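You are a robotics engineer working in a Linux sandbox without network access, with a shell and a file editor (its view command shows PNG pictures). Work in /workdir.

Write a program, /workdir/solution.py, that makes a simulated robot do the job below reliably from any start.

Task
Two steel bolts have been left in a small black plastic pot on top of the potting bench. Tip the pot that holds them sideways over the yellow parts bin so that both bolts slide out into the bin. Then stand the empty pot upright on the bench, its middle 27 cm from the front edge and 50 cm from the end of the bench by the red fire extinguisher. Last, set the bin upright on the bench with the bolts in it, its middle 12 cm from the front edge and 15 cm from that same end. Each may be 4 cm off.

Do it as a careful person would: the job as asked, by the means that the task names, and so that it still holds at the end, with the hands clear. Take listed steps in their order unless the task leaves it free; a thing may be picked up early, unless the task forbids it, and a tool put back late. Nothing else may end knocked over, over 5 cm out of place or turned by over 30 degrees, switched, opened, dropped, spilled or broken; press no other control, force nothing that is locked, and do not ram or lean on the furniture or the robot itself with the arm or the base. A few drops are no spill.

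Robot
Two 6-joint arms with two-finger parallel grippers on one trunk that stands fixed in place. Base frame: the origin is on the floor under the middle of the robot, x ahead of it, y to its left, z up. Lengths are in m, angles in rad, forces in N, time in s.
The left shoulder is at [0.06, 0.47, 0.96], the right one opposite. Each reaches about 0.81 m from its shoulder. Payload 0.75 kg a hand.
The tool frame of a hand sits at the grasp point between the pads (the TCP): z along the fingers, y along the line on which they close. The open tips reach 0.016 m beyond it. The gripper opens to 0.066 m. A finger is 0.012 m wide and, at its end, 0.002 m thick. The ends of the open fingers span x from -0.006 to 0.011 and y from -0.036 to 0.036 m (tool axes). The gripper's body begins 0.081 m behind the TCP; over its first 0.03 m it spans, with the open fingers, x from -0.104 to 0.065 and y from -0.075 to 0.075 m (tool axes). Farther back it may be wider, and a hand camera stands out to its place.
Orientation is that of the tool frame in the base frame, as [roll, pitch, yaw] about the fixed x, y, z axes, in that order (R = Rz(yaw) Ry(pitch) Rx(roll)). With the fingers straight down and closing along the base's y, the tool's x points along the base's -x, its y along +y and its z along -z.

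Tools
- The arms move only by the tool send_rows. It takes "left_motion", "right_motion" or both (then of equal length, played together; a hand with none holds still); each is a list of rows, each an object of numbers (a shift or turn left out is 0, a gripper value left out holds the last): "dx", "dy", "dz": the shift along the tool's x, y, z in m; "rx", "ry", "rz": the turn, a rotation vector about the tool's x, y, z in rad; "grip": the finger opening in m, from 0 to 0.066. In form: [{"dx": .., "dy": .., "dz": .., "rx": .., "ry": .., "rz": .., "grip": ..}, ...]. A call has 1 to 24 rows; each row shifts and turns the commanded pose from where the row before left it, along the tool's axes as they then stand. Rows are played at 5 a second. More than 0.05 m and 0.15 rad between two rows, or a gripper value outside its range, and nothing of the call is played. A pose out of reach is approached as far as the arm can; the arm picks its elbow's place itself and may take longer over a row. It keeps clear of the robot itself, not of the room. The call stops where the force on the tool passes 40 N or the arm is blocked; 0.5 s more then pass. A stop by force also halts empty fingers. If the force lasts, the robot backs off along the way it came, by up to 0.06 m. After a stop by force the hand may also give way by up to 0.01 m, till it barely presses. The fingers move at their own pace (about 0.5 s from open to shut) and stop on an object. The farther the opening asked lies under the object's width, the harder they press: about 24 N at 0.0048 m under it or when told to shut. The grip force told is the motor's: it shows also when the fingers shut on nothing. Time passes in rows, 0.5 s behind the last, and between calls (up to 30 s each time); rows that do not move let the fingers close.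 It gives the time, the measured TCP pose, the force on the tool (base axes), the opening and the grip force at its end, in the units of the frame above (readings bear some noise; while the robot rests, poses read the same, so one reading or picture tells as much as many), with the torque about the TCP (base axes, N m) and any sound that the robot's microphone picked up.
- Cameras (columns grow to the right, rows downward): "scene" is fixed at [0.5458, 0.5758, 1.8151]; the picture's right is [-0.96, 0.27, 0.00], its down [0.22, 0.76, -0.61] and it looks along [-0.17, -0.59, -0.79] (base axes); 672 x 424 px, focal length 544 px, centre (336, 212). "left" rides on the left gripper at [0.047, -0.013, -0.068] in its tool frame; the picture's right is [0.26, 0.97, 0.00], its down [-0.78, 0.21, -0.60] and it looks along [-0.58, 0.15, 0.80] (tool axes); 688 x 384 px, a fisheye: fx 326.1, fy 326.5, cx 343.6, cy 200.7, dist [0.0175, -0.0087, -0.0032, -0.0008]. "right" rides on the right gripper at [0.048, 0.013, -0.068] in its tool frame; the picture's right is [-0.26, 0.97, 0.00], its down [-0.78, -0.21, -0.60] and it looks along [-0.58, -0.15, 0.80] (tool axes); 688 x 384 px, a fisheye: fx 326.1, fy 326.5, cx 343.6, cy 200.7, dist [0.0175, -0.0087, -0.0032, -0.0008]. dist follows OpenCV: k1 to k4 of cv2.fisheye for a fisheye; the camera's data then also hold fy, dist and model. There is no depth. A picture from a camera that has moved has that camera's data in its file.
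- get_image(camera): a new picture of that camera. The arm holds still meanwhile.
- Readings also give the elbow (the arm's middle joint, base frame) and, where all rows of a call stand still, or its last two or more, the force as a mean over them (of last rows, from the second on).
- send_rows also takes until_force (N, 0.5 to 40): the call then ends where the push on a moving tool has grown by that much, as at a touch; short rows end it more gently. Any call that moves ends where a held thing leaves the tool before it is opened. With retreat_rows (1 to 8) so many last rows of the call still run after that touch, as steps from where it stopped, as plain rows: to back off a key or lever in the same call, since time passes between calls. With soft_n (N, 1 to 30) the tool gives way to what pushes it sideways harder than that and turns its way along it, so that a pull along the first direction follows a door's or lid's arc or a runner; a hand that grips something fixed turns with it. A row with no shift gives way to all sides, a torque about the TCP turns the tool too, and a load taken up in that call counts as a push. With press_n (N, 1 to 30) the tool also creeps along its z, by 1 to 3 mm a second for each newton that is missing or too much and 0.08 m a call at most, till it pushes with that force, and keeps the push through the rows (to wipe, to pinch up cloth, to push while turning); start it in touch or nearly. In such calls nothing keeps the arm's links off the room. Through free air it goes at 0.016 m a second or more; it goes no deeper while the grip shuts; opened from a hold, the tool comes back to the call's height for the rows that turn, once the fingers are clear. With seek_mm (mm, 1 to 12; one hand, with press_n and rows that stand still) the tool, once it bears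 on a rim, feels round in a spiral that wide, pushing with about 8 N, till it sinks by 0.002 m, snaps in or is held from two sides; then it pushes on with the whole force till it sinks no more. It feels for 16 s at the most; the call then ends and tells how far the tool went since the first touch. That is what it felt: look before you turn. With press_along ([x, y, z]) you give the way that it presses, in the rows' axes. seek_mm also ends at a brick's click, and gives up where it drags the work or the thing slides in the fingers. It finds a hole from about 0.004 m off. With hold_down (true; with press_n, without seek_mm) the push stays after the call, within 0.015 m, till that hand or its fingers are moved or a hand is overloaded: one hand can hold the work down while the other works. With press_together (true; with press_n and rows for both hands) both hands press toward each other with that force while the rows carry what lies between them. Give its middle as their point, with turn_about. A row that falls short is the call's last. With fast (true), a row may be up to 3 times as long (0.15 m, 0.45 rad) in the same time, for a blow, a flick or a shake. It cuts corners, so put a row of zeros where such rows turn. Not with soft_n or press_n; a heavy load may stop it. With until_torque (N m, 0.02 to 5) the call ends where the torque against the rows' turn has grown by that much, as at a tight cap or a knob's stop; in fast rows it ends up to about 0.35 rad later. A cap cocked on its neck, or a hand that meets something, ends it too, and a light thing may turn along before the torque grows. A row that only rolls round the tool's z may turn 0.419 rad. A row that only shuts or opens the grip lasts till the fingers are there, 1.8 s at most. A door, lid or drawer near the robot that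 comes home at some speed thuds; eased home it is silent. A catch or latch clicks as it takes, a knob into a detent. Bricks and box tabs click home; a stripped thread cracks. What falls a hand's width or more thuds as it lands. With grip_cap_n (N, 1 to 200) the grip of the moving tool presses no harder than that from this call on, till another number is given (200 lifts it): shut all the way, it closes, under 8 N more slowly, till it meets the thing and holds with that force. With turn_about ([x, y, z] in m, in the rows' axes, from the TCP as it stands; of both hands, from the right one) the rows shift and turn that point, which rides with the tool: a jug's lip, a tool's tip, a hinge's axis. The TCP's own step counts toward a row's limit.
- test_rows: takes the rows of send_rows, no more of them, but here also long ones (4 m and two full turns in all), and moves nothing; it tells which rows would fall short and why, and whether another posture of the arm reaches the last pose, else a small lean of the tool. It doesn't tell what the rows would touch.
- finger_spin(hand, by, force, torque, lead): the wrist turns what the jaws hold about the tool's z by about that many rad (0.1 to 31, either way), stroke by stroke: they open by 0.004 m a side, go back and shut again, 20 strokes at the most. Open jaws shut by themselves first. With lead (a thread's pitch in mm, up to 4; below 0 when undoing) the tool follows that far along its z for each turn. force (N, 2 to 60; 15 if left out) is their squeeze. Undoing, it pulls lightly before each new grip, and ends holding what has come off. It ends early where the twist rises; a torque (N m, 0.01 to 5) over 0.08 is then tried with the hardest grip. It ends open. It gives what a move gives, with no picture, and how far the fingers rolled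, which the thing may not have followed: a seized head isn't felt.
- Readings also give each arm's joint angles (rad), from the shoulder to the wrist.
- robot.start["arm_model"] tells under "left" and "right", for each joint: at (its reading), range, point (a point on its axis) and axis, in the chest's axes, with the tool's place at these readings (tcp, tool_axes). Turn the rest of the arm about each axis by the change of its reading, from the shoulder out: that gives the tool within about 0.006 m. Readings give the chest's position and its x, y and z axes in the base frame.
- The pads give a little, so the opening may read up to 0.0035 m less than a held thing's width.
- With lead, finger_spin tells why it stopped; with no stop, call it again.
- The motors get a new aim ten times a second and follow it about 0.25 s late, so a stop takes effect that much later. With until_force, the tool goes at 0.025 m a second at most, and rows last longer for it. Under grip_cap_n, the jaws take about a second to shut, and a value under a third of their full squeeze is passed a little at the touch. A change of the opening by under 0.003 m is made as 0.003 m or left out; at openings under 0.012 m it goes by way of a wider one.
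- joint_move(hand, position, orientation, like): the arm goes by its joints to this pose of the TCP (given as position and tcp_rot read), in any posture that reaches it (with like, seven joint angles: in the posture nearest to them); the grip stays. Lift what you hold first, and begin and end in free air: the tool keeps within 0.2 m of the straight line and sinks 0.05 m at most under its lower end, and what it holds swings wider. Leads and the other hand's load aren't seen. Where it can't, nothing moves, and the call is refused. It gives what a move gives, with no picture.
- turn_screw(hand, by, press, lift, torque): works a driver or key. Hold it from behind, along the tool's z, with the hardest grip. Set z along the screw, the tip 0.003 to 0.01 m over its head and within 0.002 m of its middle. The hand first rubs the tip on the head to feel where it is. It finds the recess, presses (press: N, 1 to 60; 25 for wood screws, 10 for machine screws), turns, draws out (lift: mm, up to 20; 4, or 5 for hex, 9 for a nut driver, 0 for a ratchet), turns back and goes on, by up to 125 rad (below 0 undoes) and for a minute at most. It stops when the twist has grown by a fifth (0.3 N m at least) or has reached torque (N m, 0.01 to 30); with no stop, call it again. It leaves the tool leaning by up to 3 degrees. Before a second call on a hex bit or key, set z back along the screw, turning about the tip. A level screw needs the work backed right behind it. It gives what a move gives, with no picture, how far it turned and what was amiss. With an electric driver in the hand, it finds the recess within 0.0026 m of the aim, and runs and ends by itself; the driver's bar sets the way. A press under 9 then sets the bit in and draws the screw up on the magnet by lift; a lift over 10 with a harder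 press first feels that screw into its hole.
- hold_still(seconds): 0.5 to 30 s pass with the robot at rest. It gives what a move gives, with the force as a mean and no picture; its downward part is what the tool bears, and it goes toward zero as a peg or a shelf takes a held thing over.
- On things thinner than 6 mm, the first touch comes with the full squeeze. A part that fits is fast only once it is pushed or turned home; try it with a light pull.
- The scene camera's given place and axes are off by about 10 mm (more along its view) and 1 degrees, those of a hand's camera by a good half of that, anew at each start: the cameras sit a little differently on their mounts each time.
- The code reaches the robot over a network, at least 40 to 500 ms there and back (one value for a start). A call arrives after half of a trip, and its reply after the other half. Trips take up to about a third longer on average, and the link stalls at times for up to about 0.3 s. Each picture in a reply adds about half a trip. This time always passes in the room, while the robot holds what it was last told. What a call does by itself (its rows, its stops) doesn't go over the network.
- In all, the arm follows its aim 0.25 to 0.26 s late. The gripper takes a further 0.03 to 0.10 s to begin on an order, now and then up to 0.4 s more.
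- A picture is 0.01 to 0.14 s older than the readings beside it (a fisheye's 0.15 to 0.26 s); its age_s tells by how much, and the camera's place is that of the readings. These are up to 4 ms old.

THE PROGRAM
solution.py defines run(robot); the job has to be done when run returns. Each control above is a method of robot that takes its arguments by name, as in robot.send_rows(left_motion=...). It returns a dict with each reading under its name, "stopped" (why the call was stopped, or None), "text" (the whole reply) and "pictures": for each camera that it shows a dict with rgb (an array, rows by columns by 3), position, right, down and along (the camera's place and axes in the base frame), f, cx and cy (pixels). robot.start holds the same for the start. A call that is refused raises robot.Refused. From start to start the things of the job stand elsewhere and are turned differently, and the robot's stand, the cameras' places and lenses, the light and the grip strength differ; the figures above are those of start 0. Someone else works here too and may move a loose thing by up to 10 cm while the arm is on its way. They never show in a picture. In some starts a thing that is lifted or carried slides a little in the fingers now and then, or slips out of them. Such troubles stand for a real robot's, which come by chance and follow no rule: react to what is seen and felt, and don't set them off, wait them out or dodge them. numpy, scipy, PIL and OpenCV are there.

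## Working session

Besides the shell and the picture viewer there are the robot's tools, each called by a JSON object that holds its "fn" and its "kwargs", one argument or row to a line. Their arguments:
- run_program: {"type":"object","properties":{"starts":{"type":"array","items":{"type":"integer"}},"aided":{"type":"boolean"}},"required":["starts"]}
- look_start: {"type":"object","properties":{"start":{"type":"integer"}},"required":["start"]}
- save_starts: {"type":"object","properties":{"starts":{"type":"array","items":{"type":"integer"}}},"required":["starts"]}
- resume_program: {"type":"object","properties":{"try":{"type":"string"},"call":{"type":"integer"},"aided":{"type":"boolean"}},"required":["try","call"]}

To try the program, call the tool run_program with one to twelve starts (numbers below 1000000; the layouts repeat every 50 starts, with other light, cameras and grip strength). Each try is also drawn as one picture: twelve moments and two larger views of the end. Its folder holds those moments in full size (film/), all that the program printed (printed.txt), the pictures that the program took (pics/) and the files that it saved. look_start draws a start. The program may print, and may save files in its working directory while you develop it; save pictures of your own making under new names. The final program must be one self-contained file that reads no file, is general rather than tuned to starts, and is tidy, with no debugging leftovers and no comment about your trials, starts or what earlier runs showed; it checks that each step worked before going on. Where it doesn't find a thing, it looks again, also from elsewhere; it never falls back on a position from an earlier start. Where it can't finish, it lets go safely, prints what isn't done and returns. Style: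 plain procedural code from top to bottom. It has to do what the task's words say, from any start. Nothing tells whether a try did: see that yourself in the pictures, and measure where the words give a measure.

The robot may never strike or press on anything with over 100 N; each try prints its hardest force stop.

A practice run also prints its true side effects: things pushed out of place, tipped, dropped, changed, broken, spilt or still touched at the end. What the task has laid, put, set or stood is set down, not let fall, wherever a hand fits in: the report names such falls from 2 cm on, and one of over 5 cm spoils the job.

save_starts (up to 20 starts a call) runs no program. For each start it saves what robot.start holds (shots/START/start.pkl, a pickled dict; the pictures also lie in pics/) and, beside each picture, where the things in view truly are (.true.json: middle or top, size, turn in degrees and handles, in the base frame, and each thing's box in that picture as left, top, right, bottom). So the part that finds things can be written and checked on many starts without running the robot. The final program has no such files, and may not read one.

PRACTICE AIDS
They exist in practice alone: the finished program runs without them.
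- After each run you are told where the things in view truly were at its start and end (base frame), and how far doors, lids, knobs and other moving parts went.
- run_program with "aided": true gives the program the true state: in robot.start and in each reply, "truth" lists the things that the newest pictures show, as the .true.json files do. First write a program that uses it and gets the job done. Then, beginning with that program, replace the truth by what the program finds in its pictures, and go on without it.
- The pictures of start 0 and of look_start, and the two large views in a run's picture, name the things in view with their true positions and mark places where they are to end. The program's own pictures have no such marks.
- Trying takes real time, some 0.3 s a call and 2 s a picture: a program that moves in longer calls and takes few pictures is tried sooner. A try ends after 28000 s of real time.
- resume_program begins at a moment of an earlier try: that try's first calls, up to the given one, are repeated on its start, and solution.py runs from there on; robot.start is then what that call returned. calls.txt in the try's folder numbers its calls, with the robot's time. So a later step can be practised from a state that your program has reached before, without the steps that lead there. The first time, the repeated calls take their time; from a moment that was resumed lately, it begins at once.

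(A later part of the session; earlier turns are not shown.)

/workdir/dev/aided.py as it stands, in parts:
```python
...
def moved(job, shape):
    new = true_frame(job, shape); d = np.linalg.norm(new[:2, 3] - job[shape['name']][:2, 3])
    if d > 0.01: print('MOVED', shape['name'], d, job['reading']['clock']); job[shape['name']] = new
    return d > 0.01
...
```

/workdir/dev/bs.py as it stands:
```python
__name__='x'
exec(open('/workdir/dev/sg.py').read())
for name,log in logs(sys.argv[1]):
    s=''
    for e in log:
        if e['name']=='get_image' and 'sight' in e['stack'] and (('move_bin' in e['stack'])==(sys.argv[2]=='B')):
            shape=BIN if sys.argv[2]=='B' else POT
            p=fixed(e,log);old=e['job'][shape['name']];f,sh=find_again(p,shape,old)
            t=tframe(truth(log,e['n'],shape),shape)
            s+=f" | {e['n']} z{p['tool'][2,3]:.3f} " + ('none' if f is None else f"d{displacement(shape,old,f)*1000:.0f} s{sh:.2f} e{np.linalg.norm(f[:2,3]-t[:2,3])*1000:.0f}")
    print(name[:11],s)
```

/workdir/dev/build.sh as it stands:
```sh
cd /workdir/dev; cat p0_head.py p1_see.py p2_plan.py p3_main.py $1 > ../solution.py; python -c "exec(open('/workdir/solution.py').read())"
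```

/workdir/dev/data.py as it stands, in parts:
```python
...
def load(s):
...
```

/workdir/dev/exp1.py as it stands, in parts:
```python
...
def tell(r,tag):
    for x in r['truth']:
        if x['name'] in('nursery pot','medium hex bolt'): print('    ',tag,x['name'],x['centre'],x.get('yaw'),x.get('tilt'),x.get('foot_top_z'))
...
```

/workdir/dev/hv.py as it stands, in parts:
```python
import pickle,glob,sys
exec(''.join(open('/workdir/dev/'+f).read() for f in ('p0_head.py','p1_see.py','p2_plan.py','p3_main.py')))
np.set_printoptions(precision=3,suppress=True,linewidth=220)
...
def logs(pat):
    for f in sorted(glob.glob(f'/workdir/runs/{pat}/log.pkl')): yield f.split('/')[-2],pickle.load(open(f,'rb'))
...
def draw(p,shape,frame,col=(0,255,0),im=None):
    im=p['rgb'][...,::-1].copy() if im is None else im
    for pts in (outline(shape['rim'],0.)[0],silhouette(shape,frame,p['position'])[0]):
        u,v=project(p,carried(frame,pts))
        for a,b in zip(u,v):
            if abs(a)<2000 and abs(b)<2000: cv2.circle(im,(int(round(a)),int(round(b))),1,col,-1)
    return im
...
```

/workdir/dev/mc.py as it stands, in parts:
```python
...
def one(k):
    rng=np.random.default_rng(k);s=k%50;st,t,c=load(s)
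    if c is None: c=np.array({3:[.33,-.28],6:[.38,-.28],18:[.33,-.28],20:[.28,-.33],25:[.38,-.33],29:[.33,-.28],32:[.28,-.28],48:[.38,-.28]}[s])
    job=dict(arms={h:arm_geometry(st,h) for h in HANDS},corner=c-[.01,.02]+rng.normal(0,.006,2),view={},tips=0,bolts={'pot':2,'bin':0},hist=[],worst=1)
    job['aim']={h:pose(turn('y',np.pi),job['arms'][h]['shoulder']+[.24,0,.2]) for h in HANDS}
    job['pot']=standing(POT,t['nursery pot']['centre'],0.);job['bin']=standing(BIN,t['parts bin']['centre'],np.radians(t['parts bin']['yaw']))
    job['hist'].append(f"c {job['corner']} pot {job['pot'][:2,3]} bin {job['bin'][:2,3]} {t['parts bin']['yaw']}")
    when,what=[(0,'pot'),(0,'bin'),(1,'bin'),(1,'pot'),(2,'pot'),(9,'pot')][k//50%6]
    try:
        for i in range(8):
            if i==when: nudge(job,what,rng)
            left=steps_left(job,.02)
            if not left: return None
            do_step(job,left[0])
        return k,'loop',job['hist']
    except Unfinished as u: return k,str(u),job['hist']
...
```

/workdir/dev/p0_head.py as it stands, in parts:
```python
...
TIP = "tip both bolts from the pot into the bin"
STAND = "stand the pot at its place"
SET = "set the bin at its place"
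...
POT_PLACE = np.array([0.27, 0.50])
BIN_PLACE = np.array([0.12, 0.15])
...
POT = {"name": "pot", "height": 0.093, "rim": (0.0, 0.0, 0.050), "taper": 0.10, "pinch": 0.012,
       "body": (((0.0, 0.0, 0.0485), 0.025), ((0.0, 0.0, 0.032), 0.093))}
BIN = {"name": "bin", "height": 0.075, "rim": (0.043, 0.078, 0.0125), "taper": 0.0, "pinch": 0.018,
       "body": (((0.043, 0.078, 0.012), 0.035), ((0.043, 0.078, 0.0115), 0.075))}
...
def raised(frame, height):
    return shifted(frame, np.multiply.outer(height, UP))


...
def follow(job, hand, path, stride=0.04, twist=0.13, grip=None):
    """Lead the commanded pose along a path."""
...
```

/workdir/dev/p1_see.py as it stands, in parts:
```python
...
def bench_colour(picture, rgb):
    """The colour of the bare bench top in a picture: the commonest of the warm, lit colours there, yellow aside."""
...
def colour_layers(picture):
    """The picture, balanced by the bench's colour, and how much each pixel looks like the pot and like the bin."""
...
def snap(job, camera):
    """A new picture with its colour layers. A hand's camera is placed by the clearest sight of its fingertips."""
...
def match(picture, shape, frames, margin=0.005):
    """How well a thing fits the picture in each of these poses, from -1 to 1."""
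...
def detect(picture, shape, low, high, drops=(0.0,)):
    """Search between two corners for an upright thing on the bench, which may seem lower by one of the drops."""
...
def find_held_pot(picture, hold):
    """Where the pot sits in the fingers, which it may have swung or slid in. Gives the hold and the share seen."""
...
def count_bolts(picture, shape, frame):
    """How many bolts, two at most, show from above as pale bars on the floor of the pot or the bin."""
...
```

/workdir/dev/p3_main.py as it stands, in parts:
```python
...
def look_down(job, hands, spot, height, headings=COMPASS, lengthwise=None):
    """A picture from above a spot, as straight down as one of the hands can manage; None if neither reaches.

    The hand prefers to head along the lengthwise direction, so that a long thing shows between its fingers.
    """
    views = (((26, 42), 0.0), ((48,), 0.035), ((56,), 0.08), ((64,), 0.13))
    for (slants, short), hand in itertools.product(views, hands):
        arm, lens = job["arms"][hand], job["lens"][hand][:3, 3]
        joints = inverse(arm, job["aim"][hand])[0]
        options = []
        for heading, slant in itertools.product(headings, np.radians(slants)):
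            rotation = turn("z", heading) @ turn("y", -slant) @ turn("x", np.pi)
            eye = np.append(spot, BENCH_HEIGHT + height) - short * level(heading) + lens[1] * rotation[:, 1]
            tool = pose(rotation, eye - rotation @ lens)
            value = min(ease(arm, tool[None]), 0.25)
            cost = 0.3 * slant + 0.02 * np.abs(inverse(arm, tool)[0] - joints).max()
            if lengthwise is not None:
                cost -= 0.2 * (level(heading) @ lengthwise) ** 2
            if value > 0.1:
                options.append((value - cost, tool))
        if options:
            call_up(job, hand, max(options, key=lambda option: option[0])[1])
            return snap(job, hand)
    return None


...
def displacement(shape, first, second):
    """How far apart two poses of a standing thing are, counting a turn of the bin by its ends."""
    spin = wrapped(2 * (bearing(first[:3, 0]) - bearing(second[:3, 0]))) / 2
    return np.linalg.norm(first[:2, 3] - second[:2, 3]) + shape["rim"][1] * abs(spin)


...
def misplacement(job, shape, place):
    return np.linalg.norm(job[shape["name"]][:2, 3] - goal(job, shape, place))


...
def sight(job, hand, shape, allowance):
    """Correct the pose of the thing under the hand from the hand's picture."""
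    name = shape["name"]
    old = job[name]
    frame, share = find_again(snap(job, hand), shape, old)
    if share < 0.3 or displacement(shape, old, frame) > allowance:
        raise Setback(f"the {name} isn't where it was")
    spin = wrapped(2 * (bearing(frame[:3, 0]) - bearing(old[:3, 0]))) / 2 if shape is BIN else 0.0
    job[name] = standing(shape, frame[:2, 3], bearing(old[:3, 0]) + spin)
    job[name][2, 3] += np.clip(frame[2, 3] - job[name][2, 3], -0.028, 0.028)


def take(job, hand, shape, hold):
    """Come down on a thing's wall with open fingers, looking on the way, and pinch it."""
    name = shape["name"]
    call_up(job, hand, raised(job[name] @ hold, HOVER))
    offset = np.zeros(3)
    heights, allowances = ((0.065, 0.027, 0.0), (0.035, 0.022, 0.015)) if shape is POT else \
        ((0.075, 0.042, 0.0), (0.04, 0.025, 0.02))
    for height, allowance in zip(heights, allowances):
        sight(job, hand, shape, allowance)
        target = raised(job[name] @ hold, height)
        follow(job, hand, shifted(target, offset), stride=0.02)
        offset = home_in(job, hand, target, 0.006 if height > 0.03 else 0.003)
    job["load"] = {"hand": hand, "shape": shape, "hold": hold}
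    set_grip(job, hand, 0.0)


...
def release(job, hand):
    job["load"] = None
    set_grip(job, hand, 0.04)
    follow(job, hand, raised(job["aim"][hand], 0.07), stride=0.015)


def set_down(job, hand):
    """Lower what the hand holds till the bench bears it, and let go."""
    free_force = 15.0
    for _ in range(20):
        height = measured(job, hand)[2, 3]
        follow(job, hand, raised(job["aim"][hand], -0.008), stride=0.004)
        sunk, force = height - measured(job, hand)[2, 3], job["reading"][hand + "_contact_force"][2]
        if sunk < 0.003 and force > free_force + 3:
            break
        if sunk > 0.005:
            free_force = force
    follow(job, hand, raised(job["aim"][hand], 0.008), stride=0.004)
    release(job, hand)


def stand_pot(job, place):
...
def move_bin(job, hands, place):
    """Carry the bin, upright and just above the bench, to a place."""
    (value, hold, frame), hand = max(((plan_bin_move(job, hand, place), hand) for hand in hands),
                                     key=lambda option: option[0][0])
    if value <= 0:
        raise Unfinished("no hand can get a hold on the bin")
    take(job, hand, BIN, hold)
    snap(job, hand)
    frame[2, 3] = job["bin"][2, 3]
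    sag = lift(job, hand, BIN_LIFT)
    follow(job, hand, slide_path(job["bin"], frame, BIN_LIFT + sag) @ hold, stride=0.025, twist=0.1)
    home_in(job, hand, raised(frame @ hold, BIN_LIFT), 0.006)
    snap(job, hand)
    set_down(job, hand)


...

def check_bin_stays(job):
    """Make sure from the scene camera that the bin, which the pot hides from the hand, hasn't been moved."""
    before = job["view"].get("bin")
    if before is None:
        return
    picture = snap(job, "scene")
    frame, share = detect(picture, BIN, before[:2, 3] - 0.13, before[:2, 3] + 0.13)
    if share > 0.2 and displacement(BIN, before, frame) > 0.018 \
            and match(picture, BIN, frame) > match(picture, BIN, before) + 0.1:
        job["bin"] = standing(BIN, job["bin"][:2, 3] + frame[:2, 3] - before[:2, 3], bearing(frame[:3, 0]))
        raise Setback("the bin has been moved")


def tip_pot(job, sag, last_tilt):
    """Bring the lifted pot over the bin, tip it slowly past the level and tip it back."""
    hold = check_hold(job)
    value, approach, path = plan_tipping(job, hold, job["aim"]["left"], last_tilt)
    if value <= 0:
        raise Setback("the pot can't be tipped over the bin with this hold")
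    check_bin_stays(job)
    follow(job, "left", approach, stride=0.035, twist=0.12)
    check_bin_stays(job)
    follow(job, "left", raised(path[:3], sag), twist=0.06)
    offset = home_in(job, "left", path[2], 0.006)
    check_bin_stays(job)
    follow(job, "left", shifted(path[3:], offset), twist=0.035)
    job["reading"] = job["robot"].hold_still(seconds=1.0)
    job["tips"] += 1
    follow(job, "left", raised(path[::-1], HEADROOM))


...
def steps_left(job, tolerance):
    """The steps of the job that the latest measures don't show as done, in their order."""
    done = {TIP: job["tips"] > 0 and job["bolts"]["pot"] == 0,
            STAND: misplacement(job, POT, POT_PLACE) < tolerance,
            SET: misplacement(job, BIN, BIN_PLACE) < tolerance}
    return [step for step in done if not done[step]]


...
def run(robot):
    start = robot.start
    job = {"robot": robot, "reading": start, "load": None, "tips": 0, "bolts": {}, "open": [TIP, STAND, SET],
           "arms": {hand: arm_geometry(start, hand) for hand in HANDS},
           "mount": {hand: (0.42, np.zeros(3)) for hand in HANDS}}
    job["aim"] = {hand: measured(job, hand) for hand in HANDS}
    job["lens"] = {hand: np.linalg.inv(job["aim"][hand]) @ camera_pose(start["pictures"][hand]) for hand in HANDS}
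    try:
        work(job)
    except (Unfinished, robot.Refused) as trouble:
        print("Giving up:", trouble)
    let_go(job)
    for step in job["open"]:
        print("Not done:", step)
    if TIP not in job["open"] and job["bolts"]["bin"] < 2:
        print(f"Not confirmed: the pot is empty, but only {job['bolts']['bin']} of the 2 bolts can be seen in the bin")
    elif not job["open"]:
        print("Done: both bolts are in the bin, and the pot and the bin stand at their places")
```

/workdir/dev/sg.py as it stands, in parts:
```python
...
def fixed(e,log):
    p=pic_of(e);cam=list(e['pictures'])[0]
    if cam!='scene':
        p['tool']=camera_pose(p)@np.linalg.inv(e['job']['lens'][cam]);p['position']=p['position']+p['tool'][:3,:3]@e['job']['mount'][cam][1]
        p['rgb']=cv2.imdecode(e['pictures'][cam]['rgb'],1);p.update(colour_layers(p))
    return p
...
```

View /tmp/r.png

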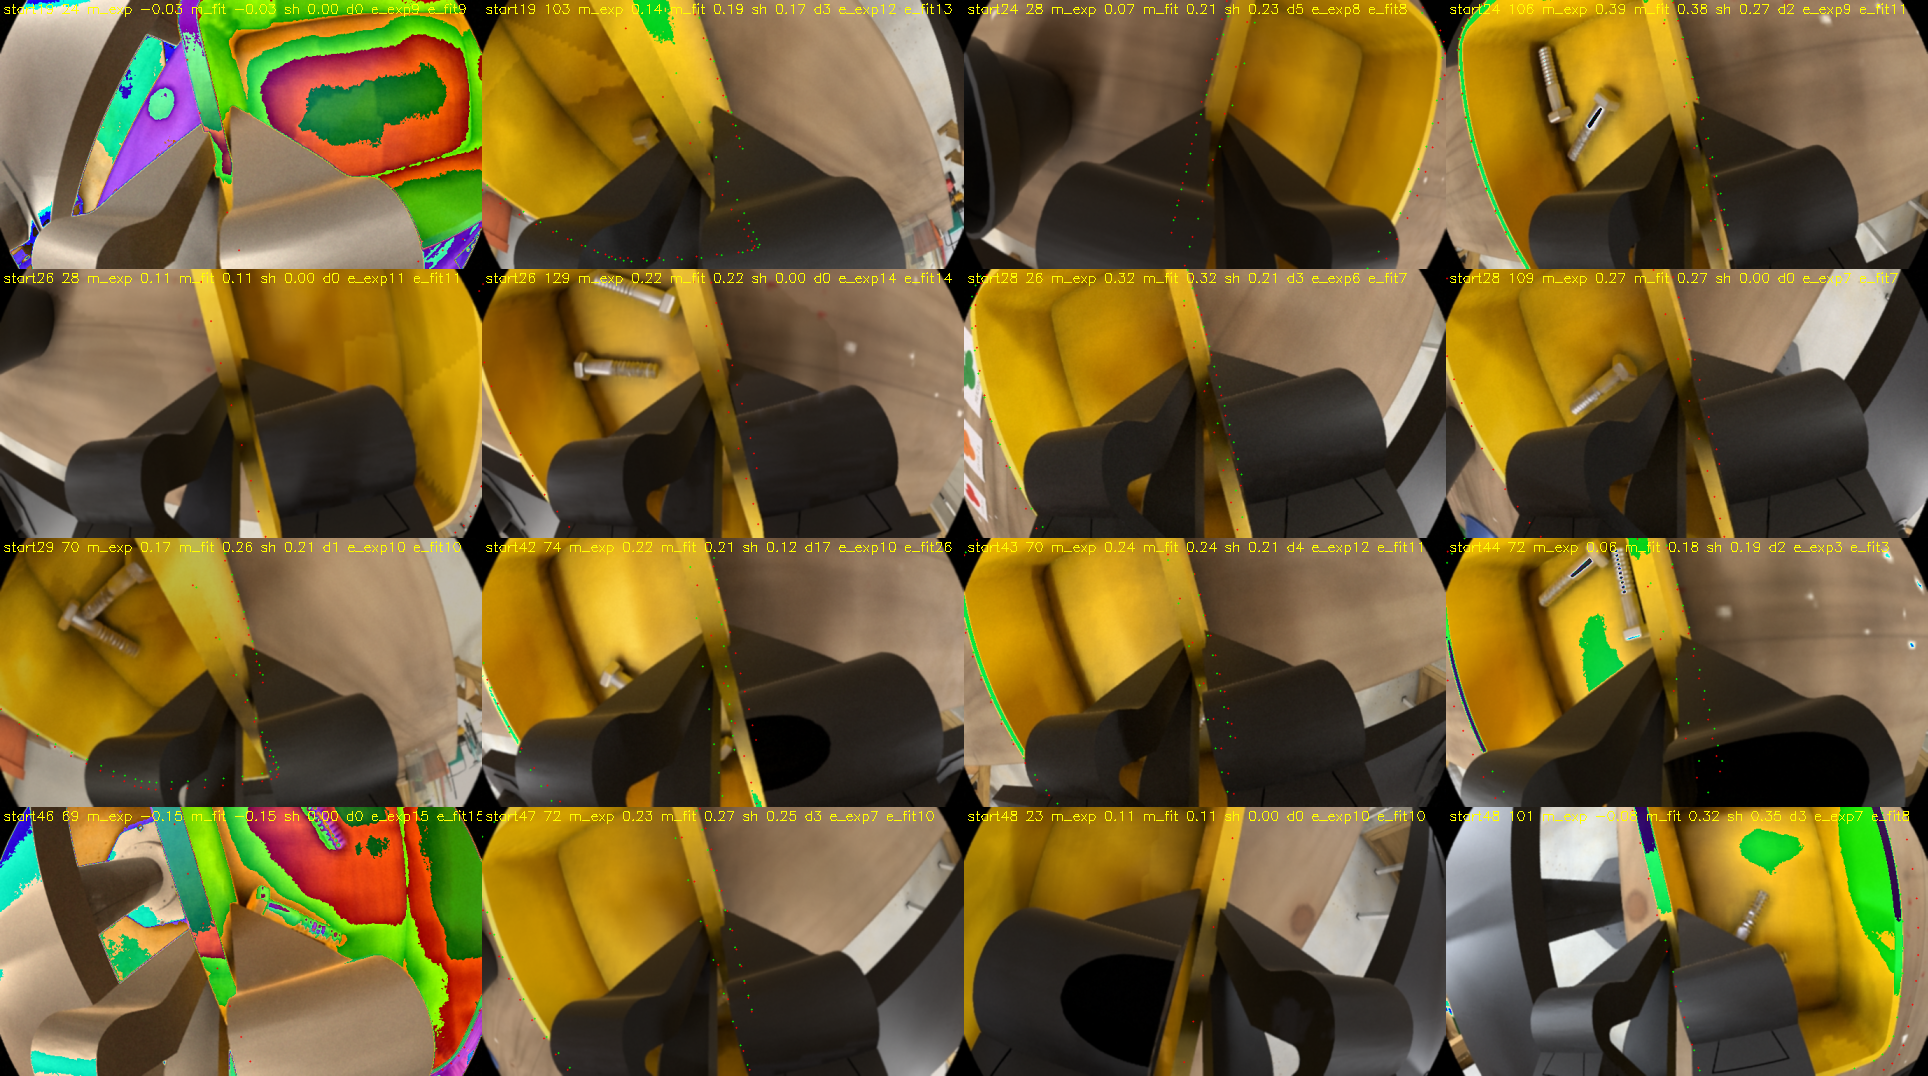

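```bash
cd /workdir/dev; cat > wb.py <<'E'
__name__='x'
exec(open('/workdir/dev/sg.py').read())
for name,log in logs(sys.argv[1]):
    out={}
    for e in log:
        if e['name']=='get_image':
            cam=list(e['pictures'])[0];p=dict(e['pictures'][cam]);rgb=cv2.GaussianBlur(np.float32(cv2.imdecode(p['rgb'],1)),(0,0),.7)
            c=bench_colour(p,rgb)
            out.setdefault(cam,[]).append(f"{e['stack'][-3][:2]}{c[0]:.0f}/{c[2]/c[0]:.2f}")
    for cam in out:
        if cam!='scene': print(name[9:],cam[0],*out[cam])
E
(OMP_NUM_THREADS=1 python bs.py '019*' B > /tmp/b.txt & OMP_NUM_THREADS=1 python wb.py '019*' > /tmp/a.txt; wait); cat /tmp/b.txt /tmp/a.txt
```

```text
019_start19  | 14 z1.055 d11 s0.67 e4 | 17 z1.016 d2 s0.44 e2 | 19 z0.988 d1 s0.31 e2 | 93 z1.054 d23 s0.60 e12 | 97 z1.021 d2 s0.50 e10 | 99 z0.984 d3 s0.40 e8
019_start24  | 17 z1.055 d5 s0.83 e8 | 21 z1.035 d4 s0.81 e5 | 23 z0.984 d2 s0.54 e4 | 95 z1.051 d8 s0.77 e6 | 97 z1.012 d5 s0.60 e10 | 101 z0.987 d2 s0.48 e9
019_start26  | 18 z1.055 d11 s0.60 e12 | 22 z1.025 d2 s0.50 e11 | 24 z0.986 d4 s0.50 e10 | 118 z1.051 d18 s0.46 e12 | 120 z1.011 d3 s0.46 e10 | 124 z0.986 d5 s0.42 e11
019_start28  | 17 z1.056 d2 s0.79 e10 | 19 z1.021 d3 s0.71 e8 | 22 z0.981 d3 s0.52 e5 | 99 z1.055 d12 s0.71 e11 | 102 z1.014 d4 s0.69 e9 | 104 z0.985 d4 s0.62 e5
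019_start29  | 61 z1.052 d20 s0.54 e12 | 63 z1.011 d9 s0.46 e10 | 66 z0.968 d7 s0.42 e7
019_start42  | 63 z1.056 d15 s0.54 e7 | 67 z1.021 d4 s0.58 e8 | 70 z0.984 d2 s0.54 e7
019_start43  | 59 z1.053 d19 s0.71 e13 | 61 z1.012 d7 s0.38 e10 | 65 z0.983 d3 s0.60 e9
019_start44  | 62 z1.053 d7 s0.71 e4 | 65 z1.010 d2 s0.65 e2 | 67 z0.975 d3 s0.52 e2
019_start46  | 57 z1.055 d13 s0.50 e9 | 61 z1.025 d4 s0.48 e8 | 64 z0.977 d7 s0.42 e9
019_start47  | 64 z1.055 d22 s0.85 e13 | 66 z1.017 d9 s0.69 e5 | 69 z0.989 d3 s0.60 e5
019_start48  | 15 z1.057 d4 s0.65 e3 | 18 z1.018 d3 s0.52 e2 | 20 z0.985 d6 s0.35 e7 | 91 z1.053 d4 s0.58 e4 | 94 z1.015 d4 s0.52 e4 | 96 z0.983 d2 s0.48 e4
019_start6  | 15 z1.058 d9 s0.79 e15 | 18 z1.021 d6 s0.77 e11 | 20 z0.994 d3 s0.81 e10 | 93 z1.054 d24 s0.50 e2 | 95 z1.006 d3 s0.50 e3 | 99 z0.986 d2 s0.48 e3
19 r lo168/0.67 si146/0.65 si147/0.65 si139/0.66 mo61/0.77 mo66/0.77 si144/0.65 si145/0.66 si137/0.65 mo150/0.67 mo169/0.69 lo149/0.66
19 l lo131/0.65 lo153/0.66 lo156/0.67 si152/0.68 si147/0.67 si142/0.66 ch158/0.68 ch164/0.70 lo145/0.70 lo154/0.67
24 r lo185/0.67 lo173/0.67 si147/0.66 si158/0.66 si162/0.66 mo150/0.67 mo163/0.67 lo162/0.67
24 l lo150/0.64 lo147/0.64 si153/0.65 si157/0.65 si159/0.65 mo164/0.65 mo151/0.64 si143/0.63 si160/0.63 si143/0.62 ch164/0.64 ch155/0.65 lo149/0.65 lo149/0.63
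26 r lo175/0.70 lo180/0.70 si153/0.70 si167/0.70 si155/0.71 mo167/0.72 mo161/0.72 si183/0.70 si169/0.71 si173/0.70 mo158/0.71 mo175/0.52 lo159/0.71 lo157/0.71
26 l lo145/0.71 lo160/0.72 si147/0.72 si134/0.71 si146/0.71 lo152/0.72 lo161/0.72 si157/0.73 si147/0.72 si154/0.71 ch159/0.73 ch165/0.74 lo167/0.74 lo160/0.72
28 r lo186/0.70 lo168/0.68 si157/0.68 si167/0.68 si173/0.68 mo159/0.68 mo169/0.67 lo161/0.67 lo159/0.67 si184/0.68 si160/0.68 si178/0.68 mo174/0.66 mo164/0.69 lo168/0.69
28 l lo148/0.64 si165/0.67 si167/0.66 si148/0.66 ch160/0.67 ch154/0.67 lo159/0.67
29 r lo189/0.66 si194/0.66 si215/0.66 si208/0.66 mo212/0.70 mo220/0.69 lo212/0.66
29 l lo193/0.66 lo175/0.65 si182/0.65 si200/0.63 si193/0.63 ch195/0.63 ch195/0.69 lo182/0.68 lo185/0.66
42 r lo190/0.65 si152/0.65 si163/0.65 si166/0.65 mo157/0.64 mo170/0.67 lo175/0.66
42 l lo166/0.63 lo176/0.64 si174/0.63 si186/0.63 si182/0.63 ch185/0.64 ch179/0.66 lo171/0.66 lo180/0.63
43 r lo150/0.61 si152/0.62 si151/0.62 si160/0.62 mo155/0.63 mo157/0.64 lo163/0.63
43 l lo161/0.60 lo172/0.61 si157/0.61 si169/0.61 si161/0.60 ch159/0.60 ch174/0.65 lo161/0.62 lo161/0.60
44 r lo154/0.65 si135/0.66 si135/0.66 si130/0.66 mo120/0.65 mo109/0.60 lo137/0.66
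44 l lo132/0.62 lo134/0.63 si128/0.62 si120/0.61 si129/0.62 ch132/0.63 ch132/0.64 lo142/0.65 lo124/0.62
46 r lo170/0.65 si184/0.64 si180/0.64 si188/0.64 mo72/0.90 mo59/0.67 lo165/0.64
46 l lo140/0.63 lo170/0.65 si186/0.65 si174/0.64 si168/0.64 ch183/0.64 ch183/0.71 lo182/0.68 lo168/0.64
47 r lo188/0.67 lo200/0.68 si178/0.68 si202/0.67 si183/0.67 mo180/0.67 mo178/0.67 lo191/0.68
47 l lo149/0.66 lo151/0.66 si166/0.67 si169/0.67 si155/0.66 ch154/0.66 ch164/0.69 lo165/0.68 lo171/0.67
48 r lo174/0.70 lo159/0.69 lo147/0.69 lo166/0.70 si158/0.69 si156/0.69 si155/0.69 mo129/0.65 mo142/0.68 lo142/0.69
48 l lo146/0.71 lo129/0.71 si141/0.70 si156/0.71 si163/0.71 mo170/0.72 mo175/0.74 si138/0.72 si135/0.71 si136/0.72 ch137/0.72 ch130/0.74 lo138/0.73
6 r lo163/0.66 si150/0.65 si142/0.65 si148/0.65 mo157/0.65 mo179/0.71 lo151/0.65
6 l lo146/0.58 lo159/0.57 si168/0.58 si161/0.58 si154/0.58 mo130/0.57 mo149/0.57 lo158/0.57 si139/0.56 si143/0.57 si151/0.57 ch159/0.57 ch166/0.61 lo133/0.59 lo151/0.57
```

```bash
cd /workdir/dev; python - <<'E'
def sub(f,a,b):
    s=open(f).read();assert s.count(a)==1,(f,a,s.count(a));open(f,'w').write(s.replace(a,b))
sub('p3_main.py','''    take(job, hand, BIN, hold)
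    snap(job, hand)
''','''    take(job, hand, BIN, hold)
    check_bin_stays(job, 0.03)
''')
sub('p3_main.py','''    snap(job, hand)
    set_down(job, hand)
''','''    set_down(job, hand)
''')
s=open('p3_main.py').read()
a=s.index('def check_bin_stays');b=s.index('def tip_pot')
body=s[a:b];s=s[:a]+s[b:]
body=body.replace('def check_bin_stays(job):','def check_bin_stays(job, allowance=0.018):').replace('> 0.018 \\','> allowance \\').replace('''"""Make sure from the scene camera that the bin, which the pot hides from the hand, hasn't been moved."""''','''"""Make sure from the scene camera that the bin hasn't been moved while the hand's camera can't tell."""''')
s=s.replace('def take(job, hand',body+'def take(job, hand')
s=s.replace('if share < 0.3 or displacement(shape, old, frame) > allowance:','if share < 0.24 or displacement(shape, old, frame) > allowance:')
open('p3_main.py','w').write(s)
E
cat > ../solution.py <<'E'
import pickle
def run(robot):
    r=robot.get_image(camera='scene');pickle.dump(dict(r['pictures']['scene']),open('scene.pkl','wb'))
E
sed -n 20,28p ../runs/018_start28/calls.txt | cut -c1-150
```

```text
20 51.9 s send_rows
21 52.9 s send_rows
22 53.7 s send_rows
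23 54.9 s send_rows
24 56.1 s send_rows
25 57.1 s send_rows
26 58.2 s send_rows
27 59.4 s send_rows
28 60.6 s send_rows
```

{"fn": "resume_program", "kwargs": {
  "try": "018_start28",
  "call": 23,
  "aided": true
}}

```text
start 28: the program ran to its end; ended at 55 s after 1 calls; force stops 0; side effects: bolt bin is still touched; picture: runs/020_start28/film.png
truly, at the start (base frame, m): nursery pot middle [0.462, 0.119, 0.926], turned 0.0 degrees; parts bin middle [0.491, -0.071, 0.917], turned -135.0 degrees; medium hex bolt middle [0.461, 0.122, 0.893], turned 26.0 degrees; medium hex bolt middle [0.466, 0.127, 0.902], turned -24.0 degrees; potting bench top top [0.63, 0.67, 0.88], turned 0.0 degrees; measuring jug middle [0.44, 0.55, 0.952], turned -90.0 degrees; clay pot middle [0.43, 0.75, 0.927], turned 0.0 degrees; funnel middle [0.6, 0.39, 0.942], turned 0.0 degrees; plant food cap middle [0.72, 0.53, 1.038], turned -90.0 degrees
truly, at the end (base frame, m): nursery pot middle [0.462, 0.119, 0.926], turned 0.0 degrees; parts bin middle [0.397, -0.142, 0.919], turned -136.0 degrees; medium hex bolt middle [0.461, 0.122, 0.893], turned 26.0 degrees; medium hex bolt middle [0.466, 0.127, 0.902], turned -24.0 degrees; potting bench top top [0.63, 0.67, 0.88], turned 0.0 degrees; measuring jug middle [0.44, 0.55, 0.952], turned -90.0 degrees; lettuce seed packet middle [0.714, 0.016, 0.881], its own corners [[0.659, 0.06, 0.88], [0.654, -0.02, 0.88], [0.769, -0.027, 0.88], [0.774, 0.053, 0.88]], 100% lying open; used paint brush middle [0.765, -0.15, 0.887], turned 0.0 degrees; carrot seed packet middle [0.71, 0.128, 0.881], its own corners [[0.652, 0.167, 0.88], [0.653, 0.087, 0.88], [0.768, 0.089, 0.88], [0.767, 0.169, 0.88]],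 100% lying open; clay pot middle [0.43, 0.75, 0.927], turned 0.0 degrees; funnel middle [0.6, 0.39, 0.942], turned 0.0 degrees; plant food cap middle [0.72, 0.53, 1.038], turned -90.0 degrees
```

```bash
cd /workdir/dev; sh build.sh dbg.py; cat > cs.py <<'E'
__name__='x'
exec(open('/workdir/dev/sg.py').read())
log=pickle.load(open('/workdir/runs/018_start28/log.pkl','rb'));before=log[19]['job']['view']['bin']
p=pickle.load(open('/workdir/runs/020_start28/scene.pkl','rb'));raw=p['rgb'][...,::-1].copy();p.update(colour_layers(p))
f,sh=detect(p,BIN,before[:2,3]-.13,before[:2,3]+.13)
print(sh,displacement(BIN,before,f),match(p,BIN,f),match(p,BIN,before))
im=draw(p,BIN,f,im=raw);im=draw(p,BIN,before,(0,0,255),im);cv2.imwrite('/tmp/r.png',cv2.resize(im,None,fx=1.5,fy=1.5))
E
python cs.py
```

```text
0.45344788 0.12090072272488084 0.35344788 -0.77549165
```

View /tmp/r.png

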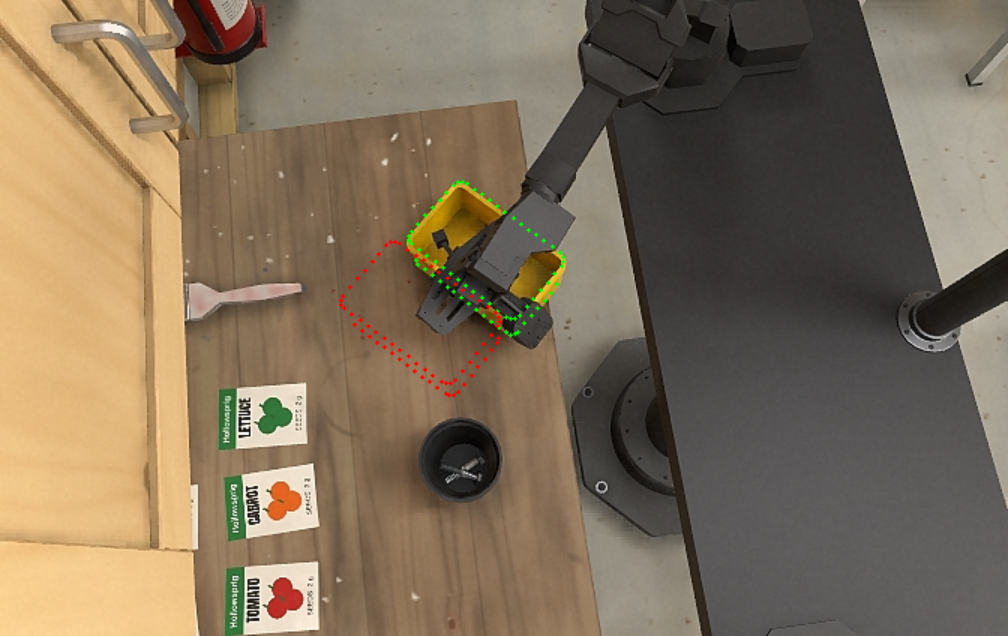

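```bash
cd /workdir/dev; cat > hb.py <<'E'
__name__='x'
exec(open('/workdir/dev/sg.py').read())
D=[]
for name,log in logs(sys.argv[1]):
    for e in log:
        if e['name']=='get_image' and 'check_hold' in e['stack']:
            p=fixed(e,log);h,s=find_held_pot(p,e['job']['load']['hold']);f=p['tool']@np.linalg.inv(h)
            p={k:v for k,v in p.items() if k!='bin'}
            D.append((name,e['n'],'tip_pot' in e['stack'],p,f,s))
pickle.dump(D,open(sys.argv[2],'wb'))
print([count_bolts(p,POT,f) for _,_,full,p,f,s in D if full]);print([count_bolts(p,POT,f) for _,_,full,p,f,s in D if not full])
E
(OMP_NUM_THREADS=1 python hb.py '01[56]*' /tmp/h1.pkl > /tmp/a.txt & OMP_NUM_THREADS=1 python hb.py '01[89]*' /tmp/h2.pkl > /tmp/b.txt; wait); cat /tmp/a.txt /tmp/b.txt; df -h /tmp /workdir | tail -2
```

```text
[0, 0, 0, 0, 1, 1, 0, 0, 0, 0, 0, 1, 1, 1, 0, 1, 0, 0, 1, 0, 0, 2, 0]
[0, 0, 0, 0, 0, 1, 0, 1, 0, 0, 0, 0, 1, 1, 0, 0, 1, 0, 0, 0, 1, 0, 0, 0, 0]
[1, 1, 1, 1, 0, 0, 1, 1, 0, 0, 0, 1, 0, 0, 1, 1, 0, 0, 1, 1, 1, 0, 2, 0, 1, 0]
[0, 0, 0, 1, 0, 1, 1, 0, 0, 0, 0, 1, 0, 0, 1, 1, 1, 0, 0, 0, 1, 2, 1, 0]
/dev/vda        252G  4.9G   77G   7% /
/dev/vda        252G  4.9G   77G   7% /
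```

```bash
cd /workdir/dev; rm /tmp/h1.pkl /tmp/h2.pkl; python - <<'E'
def sub(f,a,b):
    s=open(f).read();assert s.count(a)==1,(f,a,s.count(a));open(f,'w').write(s.replace(a,b))
sub('p3_main.py','''    job["load"] = {"hand": hand, "shape": shape, "hold": hold}
''','''    job["load"] = {"hand": hand, "shape": shape, "hold": hold}
    job["settled"][name] = False
''')
sub('p3_main.py','''    follow(job, hand, raised(job["aim"][hand], 0.008), stride=0.004)
    release(job, hand)
''','''    follow(job, hand, raised(job["aim"][hand], 0.008), stride=0.004)
    job["settled"][job["load"]["shape"]["name"]] = True
    release(job, hand)
''')
sub('p3_main.py','''    """The steps of the job that the latest measures don't show as done, in their order."""
    done = {TIP: job["tips"] > 0 and job["bolts"]["pot"] == 0,
            STAND: misplacement(job, POT, POT_PLACE) < tolerance,
            SET: misplacement(job, BIN, BIN_PLACE) < tolerance}
''','''    """The steps that the latest measures don't show as done, in their order. A thing that fell isn't set down."""
    done = {TIP: (job["tips"] > 0 and job["bolts"]["pot"] == 0) or (job["tips"] > 1 and job["bolts"]["bin"] == 2),
            STAND: job["settled"]["pot"] and misplacement(job, POT, POT_PLACE) < tolerance,
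            SET: job["settled"]["bin"] and misplacement(job, BIN, BIN_PLACE) < tolerance}
''')
sub('p3_main.py','''"tips": 0, "bolts": {}, "open": [TIP, STAND, SET],
''','''"tips": 0, "bolts": {}, "open": [TIP, STAND, SET],
           "settled": {"pot": True, "bin": True},
''')
sub('p3_main.py','print("Not done:", step)','print("Not done, or not confirmed:", step)')
sub('mc.py',"view={},tips=0,","view={},tips=0,settled={'pot':True,'bin':True},")
E
sh build.sh dbg.py; cat ev.py
```

```text
__name__='x'
exec(open('/workdir/dev/sg.py').read())
def true_corner(log):
    for e in log:
        for x in e['truth'] or []:
            if x['name']=='funnel': return np.round(np.array(x['centre'][:2])-[.28,.79],2)
if len(sys.argv)>1:
  for name,log in logs(sys.argv[1]):
    c=true_corner(log);j=[e['job'] for e in log if 'job' in e][-1]
    P,B=(np.array(truth(log,len(log)-1,s)['centre'][:2]) for s in (POT,BIN))
    ep,eb=P-c-POT_PLACE,B-c-BIN_PLACE
    v=j['view'].get('corner')
    print(name,'pot',(ep*1000).round(),'bin',(eb*1000).round(),'corner err',((j['corner']-c)*1000).round(),'scene',None if v is None else ((v-c)*1000).round(),'BAD'*int(max(np.linalg.norm(ep),np.linalg.norm(eb))>.03))
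```

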